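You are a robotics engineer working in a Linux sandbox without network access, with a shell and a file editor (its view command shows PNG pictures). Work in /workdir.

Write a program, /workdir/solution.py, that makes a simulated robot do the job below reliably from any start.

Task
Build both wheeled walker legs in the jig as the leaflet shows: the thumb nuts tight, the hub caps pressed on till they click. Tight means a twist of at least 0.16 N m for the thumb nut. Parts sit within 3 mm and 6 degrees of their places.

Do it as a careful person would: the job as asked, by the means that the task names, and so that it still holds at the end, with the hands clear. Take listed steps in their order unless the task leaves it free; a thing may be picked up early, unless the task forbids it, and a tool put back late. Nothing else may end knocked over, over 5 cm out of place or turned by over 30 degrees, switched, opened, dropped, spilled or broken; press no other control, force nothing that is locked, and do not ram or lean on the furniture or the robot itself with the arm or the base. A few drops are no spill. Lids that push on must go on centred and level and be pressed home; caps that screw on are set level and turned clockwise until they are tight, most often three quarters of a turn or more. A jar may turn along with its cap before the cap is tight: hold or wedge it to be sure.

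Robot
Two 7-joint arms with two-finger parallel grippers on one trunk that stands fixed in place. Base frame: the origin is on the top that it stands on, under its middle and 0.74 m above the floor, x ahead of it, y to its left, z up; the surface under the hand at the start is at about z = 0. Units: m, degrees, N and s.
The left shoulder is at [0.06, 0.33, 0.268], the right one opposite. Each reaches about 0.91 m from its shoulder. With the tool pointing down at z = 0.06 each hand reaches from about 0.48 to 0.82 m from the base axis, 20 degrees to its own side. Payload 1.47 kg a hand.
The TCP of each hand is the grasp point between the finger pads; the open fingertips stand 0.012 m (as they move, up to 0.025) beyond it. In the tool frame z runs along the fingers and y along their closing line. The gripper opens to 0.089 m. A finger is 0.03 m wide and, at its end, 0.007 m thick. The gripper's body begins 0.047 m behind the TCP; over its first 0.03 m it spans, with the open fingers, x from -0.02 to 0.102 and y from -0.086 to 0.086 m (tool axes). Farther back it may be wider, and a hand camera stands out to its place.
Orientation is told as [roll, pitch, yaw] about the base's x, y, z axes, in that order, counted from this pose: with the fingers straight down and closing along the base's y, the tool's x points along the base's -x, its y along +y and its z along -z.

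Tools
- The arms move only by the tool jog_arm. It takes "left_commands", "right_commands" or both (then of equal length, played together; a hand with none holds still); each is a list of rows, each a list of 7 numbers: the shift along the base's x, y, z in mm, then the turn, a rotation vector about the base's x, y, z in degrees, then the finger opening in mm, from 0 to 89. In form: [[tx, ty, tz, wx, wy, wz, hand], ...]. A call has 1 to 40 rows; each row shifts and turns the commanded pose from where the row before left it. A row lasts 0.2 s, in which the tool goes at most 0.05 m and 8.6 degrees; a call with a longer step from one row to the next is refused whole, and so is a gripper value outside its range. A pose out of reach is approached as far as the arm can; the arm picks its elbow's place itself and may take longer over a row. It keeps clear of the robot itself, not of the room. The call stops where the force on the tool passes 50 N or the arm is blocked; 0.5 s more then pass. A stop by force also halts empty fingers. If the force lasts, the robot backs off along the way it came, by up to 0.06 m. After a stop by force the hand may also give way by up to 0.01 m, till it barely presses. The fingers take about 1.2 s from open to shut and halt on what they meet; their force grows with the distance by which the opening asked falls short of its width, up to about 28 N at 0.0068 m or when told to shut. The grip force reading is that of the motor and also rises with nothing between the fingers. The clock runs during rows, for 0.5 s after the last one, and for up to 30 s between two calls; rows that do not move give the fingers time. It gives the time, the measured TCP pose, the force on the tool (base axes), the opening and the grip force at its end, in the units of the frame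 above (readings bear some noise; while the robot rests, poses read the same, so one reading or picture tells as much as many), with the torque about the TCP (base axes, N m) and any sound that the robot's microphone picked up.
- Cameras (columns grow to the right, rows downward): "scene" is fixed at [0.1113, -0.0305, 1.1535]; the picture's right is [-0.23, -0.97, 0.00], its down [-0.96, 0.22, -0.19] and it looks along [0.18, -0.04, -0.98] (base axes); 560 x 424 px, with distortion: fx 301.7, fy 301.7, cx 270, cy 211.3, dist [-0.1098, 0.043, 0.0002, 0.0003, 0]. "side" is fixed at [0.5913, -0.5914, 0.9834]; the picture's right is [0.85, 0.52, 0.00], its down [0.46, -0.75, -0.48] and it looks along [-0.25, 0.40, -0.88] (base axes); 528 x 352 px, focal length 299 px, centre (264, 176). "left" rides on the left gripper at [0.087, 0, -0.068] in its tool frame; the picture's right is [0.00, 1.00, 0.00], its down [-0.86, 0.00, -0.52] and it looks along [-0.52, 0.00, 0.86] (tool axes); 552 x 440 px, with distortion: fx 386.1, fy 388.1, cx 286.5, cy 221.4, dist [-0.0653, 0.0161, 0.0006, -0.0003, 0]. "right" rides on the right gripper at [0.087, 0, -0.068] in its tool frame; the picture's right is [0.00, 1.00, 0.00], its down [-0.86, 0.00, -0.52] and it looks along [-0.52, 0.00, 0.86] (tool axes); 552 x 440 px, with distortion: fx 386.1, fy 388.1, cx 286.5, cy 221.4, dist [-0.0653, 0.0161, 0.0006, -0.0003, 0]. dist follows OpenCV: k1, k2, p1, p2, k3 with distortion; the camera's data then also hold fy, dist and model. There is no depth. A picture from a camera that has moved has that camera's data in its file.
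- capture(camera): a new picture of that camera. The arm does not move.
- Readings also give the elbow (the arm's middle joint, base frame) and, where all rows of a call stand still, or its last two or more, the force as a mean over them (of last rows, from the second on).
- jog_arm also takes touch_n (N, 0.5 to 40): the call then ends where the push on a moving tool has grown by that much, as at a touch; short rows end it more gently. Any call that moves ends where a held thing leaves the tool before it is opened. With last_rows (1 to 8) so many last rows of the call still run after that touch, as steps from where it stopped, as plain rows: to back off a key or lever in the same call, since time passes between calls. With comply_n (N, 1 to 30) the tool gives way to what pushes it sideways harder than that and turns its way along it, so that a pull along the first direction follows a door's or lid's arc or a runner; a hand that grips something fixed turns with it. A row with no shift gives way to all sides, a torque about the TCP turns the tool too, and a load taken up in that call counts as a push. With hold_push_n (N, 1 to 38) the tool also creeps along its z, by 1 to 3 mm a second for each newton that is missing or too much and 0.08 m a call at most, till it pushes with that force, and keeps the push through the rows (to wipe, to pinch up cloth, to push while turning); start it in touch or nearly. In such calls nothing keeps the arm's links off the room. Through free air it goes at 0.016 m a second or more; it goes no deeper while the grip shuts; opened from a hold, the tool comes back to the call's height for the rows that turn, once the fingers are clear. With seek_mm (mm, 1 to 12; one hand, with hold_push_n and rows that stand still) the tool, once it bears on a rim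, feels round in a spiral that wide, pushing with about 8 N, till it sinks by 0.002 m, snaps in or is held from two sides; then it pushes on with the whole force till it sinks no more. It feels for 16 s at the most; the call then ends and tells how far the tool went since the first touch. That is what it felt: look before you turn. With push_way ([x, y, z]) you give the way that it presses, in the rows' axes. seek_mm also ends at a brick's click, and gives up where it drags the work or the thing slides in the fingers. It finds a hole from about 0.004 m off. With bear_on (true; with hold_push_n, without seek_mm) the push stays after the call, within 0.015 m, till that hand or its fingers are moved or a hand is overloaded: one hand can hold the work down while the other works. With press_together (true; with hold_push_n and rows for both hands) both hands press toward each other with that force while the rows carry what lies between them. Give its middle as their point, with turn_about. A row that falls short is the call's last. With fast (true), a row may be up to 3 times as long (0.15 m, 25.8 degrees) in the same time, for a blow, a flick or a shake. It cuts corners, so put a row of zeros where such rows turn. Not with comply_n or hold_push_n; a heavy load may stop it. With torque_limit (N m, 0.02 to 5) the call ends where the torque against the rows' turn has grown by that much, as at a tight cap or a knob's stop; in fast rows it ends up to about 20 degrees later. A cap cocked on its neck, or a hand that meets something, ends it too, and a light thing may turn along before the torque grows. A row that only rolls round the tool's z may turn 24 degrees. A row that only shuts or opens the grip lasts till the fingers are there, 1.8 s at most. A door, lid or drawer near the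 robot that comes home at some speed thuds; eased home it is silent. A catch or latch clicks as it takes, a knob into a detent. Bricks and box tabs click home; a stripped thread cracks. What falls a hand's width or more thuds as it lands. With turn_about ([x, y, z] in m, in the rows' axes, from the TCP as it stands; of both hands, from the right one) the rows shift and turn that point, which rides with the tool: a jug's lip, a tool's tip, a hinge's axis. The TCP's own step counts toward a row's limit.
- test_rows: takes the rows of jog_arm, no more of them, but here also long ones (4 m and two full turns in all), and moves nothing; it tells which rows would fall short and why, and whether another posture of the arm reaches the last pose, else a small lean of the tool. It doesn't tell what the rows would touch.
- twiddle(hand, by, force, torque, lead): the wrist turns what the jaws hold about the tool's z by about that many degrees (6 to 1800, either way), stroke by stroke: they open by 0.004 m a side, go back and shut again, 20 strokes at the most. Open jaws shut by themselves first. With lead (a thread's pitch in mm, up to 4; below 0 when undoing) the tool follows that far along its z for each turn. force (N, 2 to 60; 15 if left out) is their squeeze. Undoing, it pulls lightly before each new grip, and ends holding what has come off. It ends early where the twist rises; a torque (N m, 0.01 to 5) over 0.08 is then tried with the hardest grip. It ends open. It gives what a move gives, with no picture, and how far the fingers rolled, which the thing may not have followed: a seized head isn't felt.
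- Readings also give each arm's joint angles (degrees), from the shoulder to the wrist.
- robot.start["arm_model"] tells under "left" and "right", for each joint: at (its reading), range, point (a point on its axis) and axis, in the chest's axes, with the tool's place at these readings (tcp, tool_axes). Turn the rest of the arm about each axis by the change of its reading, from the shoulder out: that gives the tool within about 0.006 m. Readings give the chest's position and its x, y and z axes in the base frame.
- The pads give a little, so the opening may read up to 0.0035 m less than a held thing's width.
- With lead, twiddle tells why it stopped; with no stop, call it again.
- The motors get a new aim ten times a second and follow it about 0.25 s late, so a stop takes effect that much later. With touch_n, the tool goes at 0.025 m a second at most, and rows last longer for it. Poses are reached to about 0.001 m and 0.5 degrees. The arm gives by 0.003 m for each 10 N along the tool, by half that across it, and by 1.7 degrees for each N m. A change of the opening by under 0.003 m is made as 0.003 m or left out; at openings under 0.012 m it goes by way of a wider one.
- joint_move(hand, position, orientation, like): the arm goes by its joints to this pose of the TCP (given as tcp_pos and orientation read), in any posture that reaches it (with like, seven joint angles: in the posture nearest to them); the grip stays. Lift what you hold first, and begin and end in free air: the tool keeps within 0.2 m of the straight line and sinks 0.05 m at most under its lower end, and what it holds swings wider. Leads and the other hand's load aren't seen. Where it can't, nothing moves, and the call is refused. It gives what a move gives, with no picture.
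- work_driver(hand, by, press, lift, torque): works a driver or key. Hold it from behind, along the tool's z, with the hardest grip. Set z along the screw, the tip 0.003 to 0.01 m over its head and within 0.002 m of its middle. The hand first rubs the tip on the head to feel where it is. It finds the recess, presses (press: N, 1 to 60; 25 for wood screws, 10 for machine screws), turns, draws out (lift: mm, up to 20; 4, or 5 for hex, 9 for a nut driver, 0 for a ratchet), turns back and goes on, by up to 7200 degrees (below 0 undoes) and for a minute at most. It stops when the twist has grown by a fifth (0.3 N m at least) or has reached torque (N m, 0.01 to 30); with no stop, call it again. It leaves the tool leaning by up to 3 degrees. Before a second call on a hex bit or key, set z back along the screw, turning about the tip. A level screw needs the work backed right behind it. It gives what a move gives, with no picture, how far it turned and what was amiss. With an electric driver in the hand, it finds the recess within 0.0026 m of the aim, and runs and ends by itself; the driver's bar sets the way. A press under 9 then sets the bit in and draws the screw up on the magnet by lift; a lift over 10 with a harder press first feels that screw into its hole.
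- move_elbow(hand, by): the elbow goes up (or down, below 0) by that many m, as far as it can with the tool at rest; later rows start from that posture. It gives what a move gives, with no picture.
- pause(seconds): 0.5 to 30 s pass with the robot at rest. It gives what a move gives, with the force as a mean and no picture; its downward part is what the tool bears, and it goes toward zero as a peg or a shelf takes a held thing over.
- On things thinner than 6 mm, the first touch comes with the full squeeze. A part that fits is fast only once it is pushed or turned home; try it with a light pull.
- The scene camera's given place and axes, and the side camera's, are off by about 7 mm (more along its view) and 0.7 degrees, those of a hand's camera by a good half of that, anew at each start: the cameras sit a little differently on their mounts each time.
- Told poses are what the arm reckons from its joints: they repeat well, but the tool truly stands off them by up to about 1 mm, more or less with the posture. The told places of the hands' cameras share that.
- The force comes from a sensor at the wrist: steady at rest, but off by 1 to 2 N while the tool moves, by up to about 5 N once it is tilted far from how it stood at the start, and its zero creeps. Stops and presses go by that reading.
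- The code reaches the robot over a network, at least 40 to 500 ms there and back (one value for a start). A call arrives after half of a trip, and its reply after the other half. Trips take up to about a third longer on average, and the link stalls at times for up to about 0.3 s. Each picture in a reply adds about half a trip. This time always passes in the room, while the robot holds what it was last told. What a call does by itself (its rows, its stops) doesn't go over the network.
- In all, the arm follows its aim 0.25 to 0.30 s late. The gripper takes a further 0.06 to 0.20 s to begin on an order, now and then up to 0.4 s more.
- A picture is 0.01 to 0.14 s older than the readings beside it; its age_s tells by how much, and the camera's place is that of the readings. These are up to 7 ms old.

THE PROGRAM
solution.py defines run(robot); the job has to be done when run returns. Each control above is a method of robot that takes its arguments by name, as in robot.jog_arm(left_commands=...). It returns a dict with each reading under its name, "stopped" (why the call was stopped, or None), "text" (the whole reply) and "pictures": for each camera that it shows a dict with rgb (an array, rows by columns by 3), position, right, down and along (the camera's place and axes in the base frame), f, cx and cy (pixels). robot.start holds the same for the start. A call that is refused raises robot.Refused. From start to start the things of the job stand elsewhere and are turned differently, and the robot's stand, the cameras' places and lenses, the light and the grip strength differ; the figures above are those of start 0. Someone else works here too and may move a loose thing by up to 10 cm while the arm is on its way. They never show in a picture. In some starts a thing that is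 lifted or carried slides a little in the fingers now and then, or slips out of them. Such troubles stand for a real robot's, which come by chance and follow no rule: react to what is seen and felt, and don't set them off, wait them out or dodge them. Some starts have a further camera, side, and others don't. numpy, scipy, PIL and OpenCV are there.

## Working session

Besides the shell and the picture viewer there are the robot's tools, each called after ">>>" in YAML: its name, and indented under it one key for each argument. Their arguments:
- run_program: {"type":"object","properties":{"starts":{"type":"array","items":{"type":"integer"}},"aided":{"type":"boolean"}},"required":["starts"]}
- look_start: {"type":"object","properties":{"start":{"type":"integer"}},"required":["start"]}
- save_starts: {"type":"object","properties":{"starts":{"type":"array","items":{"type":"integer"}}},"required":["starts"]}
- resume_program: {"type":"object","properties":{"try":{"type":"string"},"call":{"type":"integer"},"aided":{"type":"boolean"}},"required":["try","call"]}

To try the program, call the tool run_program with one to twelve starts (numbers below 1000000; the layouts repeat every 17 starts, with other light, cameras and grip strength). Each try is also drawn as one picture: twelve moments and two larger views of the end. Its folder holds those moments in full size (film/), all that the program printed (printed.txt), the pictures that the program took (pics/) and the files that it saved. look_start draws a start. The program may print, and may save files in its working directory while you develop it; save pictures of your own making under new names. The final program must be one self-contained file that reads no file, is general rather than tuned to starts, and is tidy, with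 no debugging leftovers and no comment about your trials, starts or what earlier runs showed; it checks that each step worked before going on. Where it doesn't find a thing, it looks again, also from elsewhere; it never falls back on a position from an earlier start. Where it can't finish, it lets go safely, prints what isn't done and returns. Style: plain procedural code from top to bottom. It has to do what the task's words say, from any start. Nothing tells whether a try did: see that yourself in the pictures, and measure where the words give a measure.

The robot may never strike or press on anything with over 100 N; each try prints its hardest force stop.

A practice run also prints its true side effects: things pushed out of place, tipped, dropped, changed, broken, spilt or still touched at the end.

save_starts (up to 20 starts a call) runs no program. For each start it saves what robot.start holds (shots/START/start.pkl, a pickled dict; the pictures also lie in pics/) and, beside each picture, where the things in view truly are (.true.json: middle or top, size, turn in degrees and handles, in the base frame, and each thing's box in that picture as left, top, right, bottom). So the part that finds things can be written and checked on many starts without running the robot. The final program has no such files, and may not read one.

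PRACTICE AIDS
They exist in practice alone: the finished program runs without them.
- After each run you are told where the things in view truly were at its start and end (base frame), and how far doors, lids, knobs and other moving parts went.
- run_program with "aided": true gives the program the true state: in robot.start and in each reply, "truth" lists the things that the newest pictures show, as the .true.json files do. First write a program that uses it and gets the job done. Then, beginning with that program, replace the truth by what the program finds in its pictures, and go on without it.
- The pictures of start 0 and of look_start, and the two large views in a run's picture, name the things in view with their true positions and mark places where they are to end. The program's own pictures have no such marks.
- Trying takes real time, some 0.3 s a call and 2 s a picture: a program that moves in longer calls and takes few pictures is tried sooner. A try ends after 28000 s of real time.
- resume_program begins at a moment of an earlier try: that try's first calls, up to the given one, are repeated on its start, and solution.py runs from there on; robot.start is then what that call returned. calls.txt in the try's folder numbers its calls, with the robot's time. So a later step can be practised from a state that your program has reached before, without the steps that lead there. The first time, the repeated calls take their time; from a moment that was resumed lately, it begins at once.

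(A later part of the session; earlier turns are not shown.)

```bash
cd /workdir && cat build.sh && wc -l src/*.py && cat src/a_head.py src/b_arm.py
```

```text
#!/bin/sh
# usage: build.sh [job files...]
cd /workdir; cat src/a_head.py src/b_arm.py src/c_vision.py src/d_find.py "$@" > solution.py; python3 -m py_compile solution.py
  101 src/a_head.py
  436 src/b_arm.py
  204 src/c_vision.py
  302 src/d_find.py
  500 src/e_job.py
    7 src/x_exp.py
   18 src/x_test.py
   86 src/z_dev.py
 1654 total
"""Builds two wheeled walker legs in their jig.

The order is the leaflet's, two of each: leg, spacer, bearing, wheel, bearing,
thumb nut, hub cap. Lengths are in metres and angles in degrees unless noted.
"""
from types import SimpleNamespace

import cv2
import numpy as np
from scipy.sparse.csgraph import dijkstra
from scipy.spatial.transform import Rotation

HANDS = ("left", "right")
OTHER = {"left": "right", "right": "left"}
SIDE = {"left": 1.0, "right": -1.0}
UP = np.array([0.0, 0.0, 1.0])
DOWN = np.diag([-1.0, 1.0, -1.0])
STILL = np.zeros(3)
HOVER = 0.185

# The jig and a leg, each about its middle, with x pointing away from the axle.
PLATE = np.array([0.1504, 0.1095, 0.012])
POCKET_Y = 0.072
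AXLE_X, AXLE_TOP = -0.115, 0.090
HOLES_X = np.arange(5) * 0.025 - 0.015
PEG_PITCH, PEG_SEAT = 0.058, 0.020

# The table's edges, from the middle of the jig, which is screwed to it; walls stand at all but the near one.
TABLE_NEAR, TABLE_FAR, TABLE_SIDE = -0.44, 0.40, 0.632

# How many there are, radius, height, width at the grip, and how far over its foot the fingertips take it.
PARTS = {
    "leg": SimpleNamespace(count=2, radius=0.016, height=0.028, width=0.0254, hold=0.005),
    "spacer": SimpleNamespace(count=2, radius=0.008, height=0.012, width=0.016, hold=0.003),
    "bearing": SimpleNamespace(count=4, radius=0.011, height=0.007, width=0.022, hold=0.0012),
    "wheel": SimpleNamespace(count=2, radius=0.0625, height=0.036, width=0.046, hold=0.023),
    "nut": SimpleNamespace(count=2, radius=0.013, height=0.0126, width=0.026, hold=0.0035),
    "cap": SimpleNamespace(count=2, radius=0.023, height=0.026, width=0.046, hold=0.008),
    "board": SimpleNamespace(count=2, radius=0.0275, height=0.012),
}

# The leaflet's steps, each with the height at which the part's foot ends.
STEPS = [("leg", 0.012), ("spacer", 0.040), ("bearing", 0.052), ("wheel", 0.053),
         ("bearing", 0.083), ("nut", 0.090), ("cap", 0.083)]

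# What is known of the robot and the room; filled in by run().
world = SimpleNamespace()


class Thing(SimpleNamespace):
    """A record that equals only itself."""
    __eq__, __ne__, __hash__ = object.__eq__, object.__ne__, object.__hash__


class Stuck(Exception):
    """The job cannot go on."""


class Dropped(Exception):
    """The held part has left the fingers."""


def spin(degrees):
    """The matrix of a turn about the vertical."""
    c, s = np.cos(np.radians(degrees)), np.sin(np.radians(degrees))
    return np.array([[c, -s, 0], [s, c, 0], [0, 0, 1]])


def turn(vector):
    """The matrix of a rotation vector in radians."""
    return Rotation.from_rotvec(vector).as_matrix()


def wrap(degrees):
    return (degrees + 180.0) % 360.0 - 180.0


def apart(a, b):
    """The distance between two points as seen from above."""
    return float(np.hypot(a[0] - b[0], a[1] - b[1]))


def at_height(p, z):
    return np.array([p[0], p[1], z])


def new_thing(kind, p, yaw=0.0):
    """A thing on the table: p is the middle of its foot."""
    return Thing(kind=kind, p=np.array(p, float), yaw=float(yaw), built=False)


def on_thing(thing, points):
    """Points given in a thing's own axes, in the base frame."""
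    return np.asarray(points, float) @ spin(thing.yaw).T + thing.p


def seen_from(thing, points):
    """Points given in the base frame, in a thing's own axes."""
    return (np.asarray(points, float) - thing.p) @ spin(thing.yaw)


# ---------------------------------------------------------------- the arms' shape

SHOULDER = {hand: np.array([0.06, 0.33 * SIDE[hand], 0.268]) for hand in HANDS}
SIGNS = {"left": np.array([-1.0, 1, -1, 1, -1, 1, -1]), "right": np.ones(7)}
LINK_STEP = np.array([[0, 0, 0], [0, 0, 0], [0, 0, 0.293], [0.0525, 0, 0],
                      [-0.0775, 0, 0.3425], [0, 0, 0], [-0.076, 0, 0.097]])
LOW = np.array([-175.0, -116, -175, -3, -175, -95, -175])
HIGH = np.array([175.0, 118, 175, 181, 175, 178, 175])

# Link, two ends and radius, for the right arm; the left one is its mirror image.
CAPSULES = [
    (0, (0, 0, -0.24), (0, 0, -0.06), 0.064), (0, (0, -0.012, 0), (0, 0, 0), 0.060),
    (1, (0, 0.078, 0), (0, 0.072, 0.13), 0.054), (1, (0, 0, 0.13), (0, 0, 0.23), 0.056),
    (2, (0, 0, -0.06), (0.0525, 0.025, 0), 0.054),
    (3, (0, 0.025, 0), (0, -0.074, 0), 0.052), (3, (0, -0.074, 0), (-0.0775, -0.068, 0.085), 0.050),
    (3, (-0.0775, 0, 0.085), (-0.0775, 0, 0.18), 0.050),
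    (4, (0, -0.02, -0.14), (0, -0.062, -0.07), 0.034), (4, (0, -0.062, -0.07), (0, -0.06, 0), 0.034),
    (5, (0, -0.05, 0), (0, 0.018, 0), 0.046), (5, (0, 0.01, 0), (-0.076, 0, -0.015), 0.046),
    (5, (-0.076, 0, -0.015), (-0.076, 0, 0.11), 0.044),
]
# The mast of the overhead camera, between the arms.
MAST = [((0, 0, 0.03), (0, 0, 0.06), 0.050), ((0.06, 0, 0.095), (-0.085, 0, 0.095), 0.036),
        ((0, 0, 0.10), (-0.17, 0, 0.76), 0.028), ((-0.12, -0.04, 0.81), (-0.12, 0.04, 0.81), 0.065)]


def chain(a, b, radius):
    """Balls (x, y, z, radius) that fill a capsule."""
    a, b = np.array(a, float), np.array(b, float)
    count = 2 + int(np.linalg.norm(b - a) / (0.8 * radius))
    return [(*(a + (b - a) * t), radius) for t in np.linspace(0, 1, count)]


LINK_BALLS = np.array([(link, *ball) for link, *capsule in CAPSULES for ball in chain(*capsule)])
MAST_BALLS = np.array([ball for capsule in MAST for ball in chain(*capsule)])


def tip_depth(opening):
    """How far the fingertips stand beyond the TCP."""
    return float(np.interp(opening, [0, 0.008, 0.018, 0.036, 0.046, 0.060, 0.075, 0.089],
                           [0.0242, 0.0249, 0.0253, 0.0245, 0.0233, 0.0210, 0.0173, 0.0121]))


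def gripper_balls(opening):
    """The fingers, the gripper's body and its camera as balls in the tool frame."""
    tip, half = tip_depth(opening), opening / 2
    balls = [(0.093, 0, -0.085, 0.026), (0.095, 0, -0.105, 0.024), (0.055, 0, -0.11, 0.020),
             (-0.045, 0, -0.11, 0.034)]
    for s in (-1, 1):
        balls += [(x, s * (half + 0.0035), tip - back, 0.0045)
                  for x in (-0.011, 0, 0.011) for back in (0.0045, 0.013)]
        balls += [(x, s * (half + 0.006), tip - back, 0.009) for x in (-0.007, 0.007) for back in (0.026, 0.040)]
        balls += [(0, s * (half + 0.016), tip - 0.056, 0.018), (0, s * (0.040 + 0.3 * opening), -0.062, 0.021),
                  (0, s * 0.02, -0.071, 0.024), (0, s * 0.045, -0.09, 0.025), (0, s * 0.02, -0.11, 0.040)]
    return np.array(balls)


def link_frames(hand, joints):
    """Origins and axes of the seven links and the tool, for each row of joint angles."""
    q = np.radians(np.atleast_2d(joints)) * SIGNS[hand]
    p, R = np.tile(SHOULDER[hand], (len(q), 1)), np.tile(np.eye(3), (len(q), 1, 1))
    origins, axes = np.empty((len(q), 8, 3)), np.empty((len(q), 8, 3, 3))
    for i in range(7):
        p = p + R @ LINK_STEP[i]
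        c, s = np.cos(q[:, i, None]), np.sin(q[:, i, None])
        x, y, z = R[:, :, 0], R[:, :, 1], R[:, :, 2]
        R = np.stack([c * x - s * z, y, s * x + c * z] if i % 2 else [c * x + s * y, c * y - s * x, z], 2)
        origins[:, i], axes[:, i] = p, R
    origins[:, 7], axes[:, 7] = p + 0.1498 * R[:, :, 2], R * [-1, -1, 1]
    return origins, axes


def jacobian(hand, origins, axes):
    pivots = np.stack([axes[:, i, :, 1 if i % 2 else 2] for i in range(7)], 1) * SIGNS[hand][:, None]
    return np.concatenate([np.cross(pivots, origins[:, 7:] - origins[:, :7]), 0.25 * pivots], 2).transpose(0, 2, 1)


def solve_joints(hand, p, R, seeds, rounds=25):
    """Joint angles for tool poses, each near its seed, and which of them were found."""
    q = np.array(np.atleast_2d(seeds), float)
    for k in range(rounds + 1):
        origins, axes = link_frames(hand, q)
        twist = Rotation.from_matrix(R @ axes[:, 7].transpose(0, 2, 1)).as_rotvec()
        error = np.hstack([p - origins[:, 7], 0.25 * twist])
        size = np.linalg.norm(error, axis=1)
        if k == rounds or size.max() < 1e-5:
            break
        J = jacobian(hand, origins, axes)
        damping = (1e-6 + 0.05 * size[:, None, None] ** 2) * np.eye(6)
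        step = J.transpose(0, 2, 1) @ np.linalg.solve(J @ J.transpose(0, 2, 1) + damping, error[:, :, None])
        q += np.degrees(step[:, :, 0])
        q[:, ::2] = wrap(q[:, ::2])
        q[:, 1::2] = np.clip(q[:, 1::2], LOW[1::2], HIGH[1::2])
    return q, (size < 3e-4) & (q >= LOW).all(1) & (q <= HIGH).all(1)


def load_balls(grip):
    """A held part as balls in the tool frame."""
    part = PARTS[grip.thing.kind]
    if grip.thing.kind == "leg":
        balls = chain((-0.12, 0, 0.014), (0.12, 0, 0.014), 0.02) + chain((AXLE_X, 0, 0.04), (AXLE_X, 0, 0.085), 0.008)
    elif grip.thing.kind == "wheel":
        balls = [(*p, 0.016) for p in circle(0.047, 0.016, 16)]
    else:
        balls = [(0, 0, part.height / 2, part.radius)]
    balls = np.array(balls, float)
    return np.c_[balls[:, :3] @ grip.axes.T + grip.at, balls[:, 3]]


def laden(hand):
    return world.grip is not None and world.grip.hand == hand


def arm_balls(hand, joints, with_load=True):
    """Centres, radii and link numbers of the balls that cover an arm and what it holds."""
    origins, axes = link_frames(hand, joints)
    tool = gripper_balls(world.opening[hand])
    if with_load and laden(hand):
        tool = np.vstack([tool, load_balls(world.grip)])
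    link = np.r_[LINK_BALLS[:, 0], np.full(len(tool), 7)].astype(int)
    local = np.vstack([LINK_BALLS[:, 1:4] * [1, SIGNS[hand][0], 1], tool[:, :3]])
    centres = origins[:, link] + np.einsum("nbij,bj->nbi", axes[:, link], local)
    return centres, np.r_[LINK_BALLS[:, 4], tool[:, 3]], link


# ---------------------------------------------------------------- keeping clear

def ball_gap(centres, radii, others, other_radii):
    """For each set of balls, the least gap to the other balls."""
    a, b = centres.astype(np.float32), others.astype(np.float32)
    square = (a * a).sum(-1)[..., :, None] + (b * b).sum(-1)[..., None, :] - 2 * a @ np.swapaxes(b, -1, -2)
    return ((np.sqrt(np.maximum(square, 0)) - other_radii.astype(np.float32)).min(-1) - radii).min(-1)


def room_gap(centres, radii):
    """For each set of balls, the least gap to the walls, the leaflet and the mast."""
    gap = np.minimum(TABLE_SIDE - np.abs(centres[..., 1] - world.jig.p[1]), TABLE_FAR + world.jig.p[0] - centres[..., 0])
    x, y, z = np.moveaxis(seen_from(world.leaflet, centres), -1, 0)
    over, beside = np.maximum(0.587 * z - 0.81 * x, z - 0.27), np.abs(y) - world.leaflet.half_width
    leaflet = np.hypot(np.maximum(over, 0), np.maximum(beside, 0)) + np.minimum(np.maximum(over, beside), 0)
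    gap = (np.minimum(gap, leaflet) - radii).min(-1)
    return np.minimum(gap, ball_gap(centres, radii, MAST_BALLS[:, :3], MAST_BALLS[:, 3]))


def footprints(things):
    """Rows of x, y, yaw, half length, half width, corner radius and top for what stands on the table."""
    jig = world.jig
    rows = [(*jig.p[:2], jig.yaw, *PLATE[:2], 0, PLATE[2])]
    rows += [(*on_thing(jig, (x, y, 0))[:2], jig.yaw, 0.024, 0.028, 0, 0.026)
             for x in (-0.123, 0.123) for y in (-POCKET_Y, POCKET_Y)]
    for thing in things:
        x, y, z = thing.p
        if thing.kind == "board":
            rows.append((x, y, thing.yaw, 0.085, 0.0275, 0, 0.012))
            rows += [(*on_thing(thing, (k * PEG_PITCH, 0, 0))[:2], 0, 0, 0, 0.004, 0.026) for k in (-1, 0, 1)]
        elif thing.kind == "leg":
            rows.append((x, y, thing.yaw, 0.135, 0.016, 0, z + 0.028))
            rows.append((*on_thing(thing, (AXLE_X, 0, 0))[:2], 0, 0, 0, 0.004, z + AXLE_TOP))
        else:
            rows.append((x, y, 0, 0, 0, PARTS[thing.kind].radius, z + PARTS[thing.kind].height))
    return np.array(rows)


def table_gap(centres, radii, prints):
    """For each set of balls, the least gap to the footprints."""
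    dx, dy = centres[..., 0, None] - prints[:, 0], centres[..., 1, None] - prints[:, 1]
    c, s = np.cos(np.radians(prints[:, 2])), np.sin(np.radians(prints[:, 2]))
    u, v = np.abs(c * dx + s * dy) - prints[:, 3], np.abs(c * dy - s * dx) - prints[:, 4]
    aside = np.hypot(np.maximum(u, 0), np.maximum(v, 0)) + np.minimum(np.maximum(u, v), 0) - prints[:, 5]
    over = centres[..., 2, None] - prints[:, 6]
    gap = np.hypot(np.maximum(aside, 0), np.maximum(over, 0)) + np.minimum(np.maximum(aside, over), 0)
    return (gap.min(-1) - radii).min(-1)


def arm_gap(hand, joints, others=(), aloft=False):
    """For each posture, the least gap to the room, to itself and to the other arm in the given postures.

    With aloft the whole hand also has to stay above all that stands on the table.
    """
    centres, radii, link = arm_balls(hand, joints)
    moving = np.arange(len(link)) > np.flatnonzero(link == 0)[-3]
    gap = room_gap(centres[:, moving], radii[moving])
    for near, far in ((link <= 1, link >= 4), (link == 2, link >= 5), ((link == 3) | (link == 4), link == 7)):
        own = ball_gap(centres[:, near], radii[near], centres[:, far], radii[far])
        gap = np.minimum(gap, 2 * own + 0.012)
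    high = (link >= 2) & ((link < 5) | aloft)
    gap = np.minimum(gap, (centres[:, high, 2] - radii[high]).min(1) - 0.108)
    theirs, their_radii, their_link = arm_balls(OTHER[hand], others if len(others) else np.zeros(7))
    fixed = (their_link == 0) | (len(others) > 0)
    for posture in theirs:
        gap = np.minimum(gap, ball_gap(centres, radii, posture[fixed], their_radii[fixed]))
    return gap


# ---------------------------------------------------------------- readings and straight moves

def tool_axes(yaw, tilt=0.0):
    """Tool axes with the fingers down, tilted about their closing line and then turned."""
    return Rotation.from_euler("yz", [tilt, yaw], degrees=True).as_matrix() @ DOWN


def tcp(hand):
    return np.array(world.now[hand + "_tcp_pos"], float)


def axes_of(hand):
    return Rotation.from_euler("xyz", world.now[hand + "_orientation"], degrees=True).as_matrix() @ DOWN


def joints_of(hand):
    return np.array(world.now[hand + "_joint angles"], float)


def width_of(hand):
    return float(world.now[hand + "_gripper_width"])


def force_on(hand):
    return np.array(world.now[hand + "_wrist_force"], float)


def holds(hand, kind):
    return -0.004 < width_of(hand) - PARTS[kind].width < 0.003


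def call(name, **arguments):
    """Makes a call of the robot, keeps its readings and sees that what is held is still there."""
    world.now = getattr(world.robot, name)(**arguments)
    world.heard += world.now["text"].lower()
    if world.grip and ("left the tool" in str(world.now["stopped"]) or not holds(world.grip.hand, world.grip.thing.kind)):
        raise Dropped
    return world.now


def jog(hand, rows, **options):
    """Plays rows of (shift, turn) or (shift, turn, opening); tells why it stopped, if it did."""
    commands = []
    for shift, twist, *opening in rows:
        if opening:
            world.opening[hand] = opening[0]
        commands.append([float(v) for v in (*shift * 1000, *twist, world.opening[hand] * 1000)])
    return call("jog_arm", **{hand + "_commands": commands}, **options)["stopped"]


def rolls(degrees):
    """Rows that turn the tool clockwise about the vertical."""
    count = int(np.ceil(abs(degrees) / 23))
    return [(STILL, -UP * degrees / count) for _ in range(count)]


def twist_to(hand, R):
    return Rotation.from_matrix(R @ axes_of(hand).T).as_rotvec(degrees=True)


def move_by(hand, shift, twist, step, **options):
    count = int(np.clip(np.ceil(max(np.linalg.norm(shift) / step, np.linalg.norm(twist) / 6)), 1, 40))
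    return jog(hand, [(shift / count, twist / count)] * count, **options)


def glide(hand, p, R=None, step=0.025, **options):
    """Moves the tool along a straight line."""
    return move_by(hand, p - tcp(hand), STILL if R is None else twist_to(hand, R), step, **options)


def lower(hand, z, step, force):
    """Lowers the tool until it meets something; tells whether it got down to z."""
    return not glide(hand, at_height(tcp(hand), z), step=step, touch_n=force)


def set_fingers(hand, opening):
    world.opening[hand] = float(np.clip(opening, 0, 0.089))
    if abs(width_of(hand) - world.opening[hand]) > 0.0015:
        jog(hand, [(STILL, STILL)])


def rise(hand, z=HOVER):
    if tcp(hand)[2] < z - 0.001:
        glide(hand, at_height(tcp(hand), z))


# ---------------------------------------------------------------- choosing postures and ways

def choose_posture(hand, poses, top=None, wrist_room=20.0, rolling=False):
    """The best of the tool poses (position, axes, penalty), and the joint angles to reach it with.

    With top, the arm is to come straight down on the pose from that height, and the angles are those up there.
    With rolling, the tool has to be free to roll by 45 degrees either way there.
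    """
    places, turns, penalties = (np.array(column) for column in zip(*poses))
    now, rng = joints_of(hand), world.rng
    pick = rng.integers(len(poses), size=420)
    seeds = rng.uniform(LOW, HIGH, (len(pick), 7))
    seeds[:300] = now + rng.normal(size=(300, 7)) * [35, 20, 35, 20, 35, 20, 100]
    seeds[150:300, 4] += 180 * rng.integers(2, size=150)
    best = None
    for spread in (14.0, 6.0, 0.0):
        q, found = solve_joints(hand, places[pick], turns[pick], seeds)
        q, pick = q[found], pick[found]
        if not len(q):
            break
        gap, slack, ease = np.ones(len(q)), np.full(len(q), 90.0), np.ones(len(q))
        for angle in (-45, 45) if rolling else ():
            gap = np.minimum(gap, arm_gap(hand, q + np.eye(7)[6] * angle))
        for share in (0.0,) if top is None else (0.0, 0.3, 0.65, 1.0):
            if share:
                above = places[pick] + UP * share * np.maximum(top - places[pick, 2:], 0)
                raised, found = solve_joints(hand, above, turns[pick], q, 6)
                gap[~found | (np.abs(raised - q).max(1) > 30)] = -1
                q = raised
            gap = np.minimum(gap, arm_gap(hand, q))
            slack = np.minimum(slack, (np.minimum(q - LOW, HIGH - q) - np.eye(7)[6] * (wrist_room - 4)).min(1))
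            ease = np.minimum(ease, np.linalg.svd(jacobian(hand, *link_frames(hand, q)), compute_uv=False)[:, -1])
        cost = (penalties[pick] + (np.abs(q - now) * [1, 1, 1, 0.5, 0.7, 0.5, 0.2]).sum(1) / 150
                + 8 * np.clip(1 - gap / 0.055, 0, None) ** 2 + 2 * np.clip(1 - slack / 20, 0, None) ** 2
                + 4 * np.clip(1 - ease / 0.09, 0, None) ** 2)
        fits = (gap > 0.012) & (slack > 4) & (ease > 0.02)
        order = np.argsort(cost + 50 * ~fits)[:12]
        if fits[order[0]] and (best is None or cost[order[0]] < best.cost):
            k = order[0]
            best = SimpleNamespace(hand=hand, cost=cost[k], joints=q[k], p=places[pick[k]], R=turns[pick[k]],
                                   gap=gap[k])
        parents = rng.choice(order, 110)
        seeds = q[parents] + rng.normal(size=(110, 7)) * spread
        pick = np.where(rng.random(110) < 0.3, rng.integers(len(poses), size=110), pick[parents])
    return best


def between(a, b):
    return np.linspace(a, b, 2 + int(np.abs(b - a).max() / 3))


def find_way(hand, goal, others):
    """Postures that lead from the present one to the goal, with straight joint moves between them."""
    start = joints_of(hand)
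    ends = arm_gap(hand, [start, goal], others, aloft=True)
    lean = np.minimum(np.cos(np.radians(40 if laden(hand) else 110)),
                      -link_frames(hand, [start, goal])[1][:, 7, 2, 2].max() - 0.05)

    def free(q, margin):
        from_ends = np.stack([np.abs(q - end).max(1) for end in (start, goal)], 1)
        needed = np.minimum(margin, (ends - 0.003 + from_ends * 0.0004).min(1))
        return (arm_gap(hand, q, others, aloft=True) > needed) & (-link_frames(hand, q)[1][:, 7, 2, 2] > lean)

    if free(between(start, goal), 0.028).all():
        return [start, goal]
    for margin, spread in ((0.028, 25), (0.022, 45), (0.014, 70)):
        nodes = start + world.rng.random((700, 1)) * (goal - start)
        nodes += world.rng.normal(size=(700, 7)) * spread * world.rng.uniform(0.3, 1.2, (700, 1))
        origins, axes = link_frames(hand, nodes[:350])
        yaws = np.degrees(np.arctan2(-axes[:, 7, 1, 0], -axes[:, 7, 0, 0]))
        places = np.maximum(origins[:, 7], [-1, -1, HOVER + 0.02])
        nodes[:350] = solve_joints(hand, places, np.array([tool_axes(yaw) for yaw in yaws]), nodes[:350], 10)[0]
        nodes = nodes[((nodes > LOW + 5) & (nodes < HIGH - 5)).all(1)]
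        nodes = np.vstack([start, goal, nodes[free(nodes, margin + 0.006)][:160]])
        lengths = np.linalg.norm((nodes[:, None] - nodes) * [1, 1, 1, 0.8, 0.6, 0.6, 0.3], axis=2) + 15
        checked = set()
        for _ in range(250):
            before = dijkstra(lengths, indices=0, return_predecessors=True)[1]
            if before[1] < 0:
                break
            way = [1]
            while way[0] != 0:
                way.insert(0, before[way[0]])
            for a, b in zip(way, way[1:]):
                if (a, b) not in checked and not free(between(nodes[a], nodes[b]), margin).all():
                    lengths[a, b] = lengths[b, a] = 0
                    break
                checked.add((a, b))
            else:
                return list(nodes[way])
    return None


def follow(hand, way):
    """Takes the arm along a way, in pieces over which the tool goes nearly straight."""
    for a, b in zip(way, way[1:]):
        path = link_frames(hand, np.linspace(a, b, 21))[0][:, 7]
        bow = np.linalg.norm(path - np.linspace(path[0], path[-1], 21), axis=1).max()
        sag = min(path[0, 2], path[-1, 2]) - path[:, 2].min()
        for q in np.linspace(a, b, 2 + int(max(bow / 0.13, sag / 0.03)))[1:]:
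            origins, axes = link_frames(hand, q)
            angles = Rotation.from_matrix(axes[0, 7] @ DOWN).as_euler("xyz", degrees=True)
            try:
                reply = call("joint_move", hand=hand, position=origins[0, 7].tolist(),
                             orientation=angles.tolist(), like=q.tolist())
            except world.robot.Refused:
                log("REFUSED", hand, np.round(q))
                return False
            if reply["stopped"] or np.abs(joints_of(hand) - q).max() > 25:
                log("OFF", hand, np.round(q), joints_of(hand), reply["stopped"])
                return False
    return True


def make_room(hand, busy):
    """Parks an arm where it is clear of the other arm's postures."""
    rng, now = world.rng, joints_of(hand)
    rise(hand)
    places = rng.uniform([0.15, 0.12, 0.22], [0.62, 0.62, 0.45], (500, 3)) * [1, SIDE[hand], 1]
    turns = np.array([tool_axes(yaw) for yaw in rng.uniform(-180, 180, 500)])
    q, found = solve_joints(hand, places, turns, now + rng.normal(size=(500, 7)) * [40, 20, 40, 20, 30, 20, 20])
    q = q[found & ((q > LOW + 12) & (q < HIGH - 12)).all(1)]
    q = q[arm_gap(hand, q, aloft=True) > 0.03]
    centres, radii, link = arm_balls(hand, q)
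    theirs, their_radii, _ = arm_balls(OTHER[hand], busy)
    moving = link > 0
    away = np.min([ball_gap(centres[:, moving], radii[moving], posture, their_radii) for posture in theirs], 0)
    cost = (np.abs(q - now)[:, :6].sum(1) / 200 + 8 * np.clip(1 - away / 0.16, 0, None) ** 2
            + 3 * np.clip(1 - arm_gap(hand, q) / 0.06, 0, None))
    for goal in q[np.argsort(cost)[:4]]:
        way = find_way(hand, goal, [joints_of(OTHER[hand])])
        if way and follow(hand, way):
            return True
    return False


def travel(plan, rolling=0):
    """Brings the arm into a planned posture, with the other arm out of its way and of a roll by so many degrees."""
    hand, other = plan.hand, OTHER[plan.hand]
    rise(hand)
    for _ in range(3):
        way = find_way(hand, plan.joints, ())
        if way is None:
            return False
        below = solve_joints(hand, plan.p, plan.R, plan.joints)[0]
        busy = np.vstack([between(a, b)[::4] for a, b in zip(way, way[1:])]
                         + [below + np.eye(7)[6] * angle for angle in range(-rolling, rolling, 30)] + [plan.joints, below])
        centres, radii, _ = arm_balls(hand, busy)
        theirs, their_radii, link = arm_balls(other, joints_of(other))
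        if ball_gap(centres, radii, theirs[0, link > 0], their_radii[link > 0]).min() < 0.07:
            make_room(other, busy)
        way = find_way(hand, plan.joints, [joints_of(other)])
        if way and arm_gap(hand, busy[-2:], [joints_of(other)]).min() > 0.008 and follow(hand, way):
            return True
    return False
```

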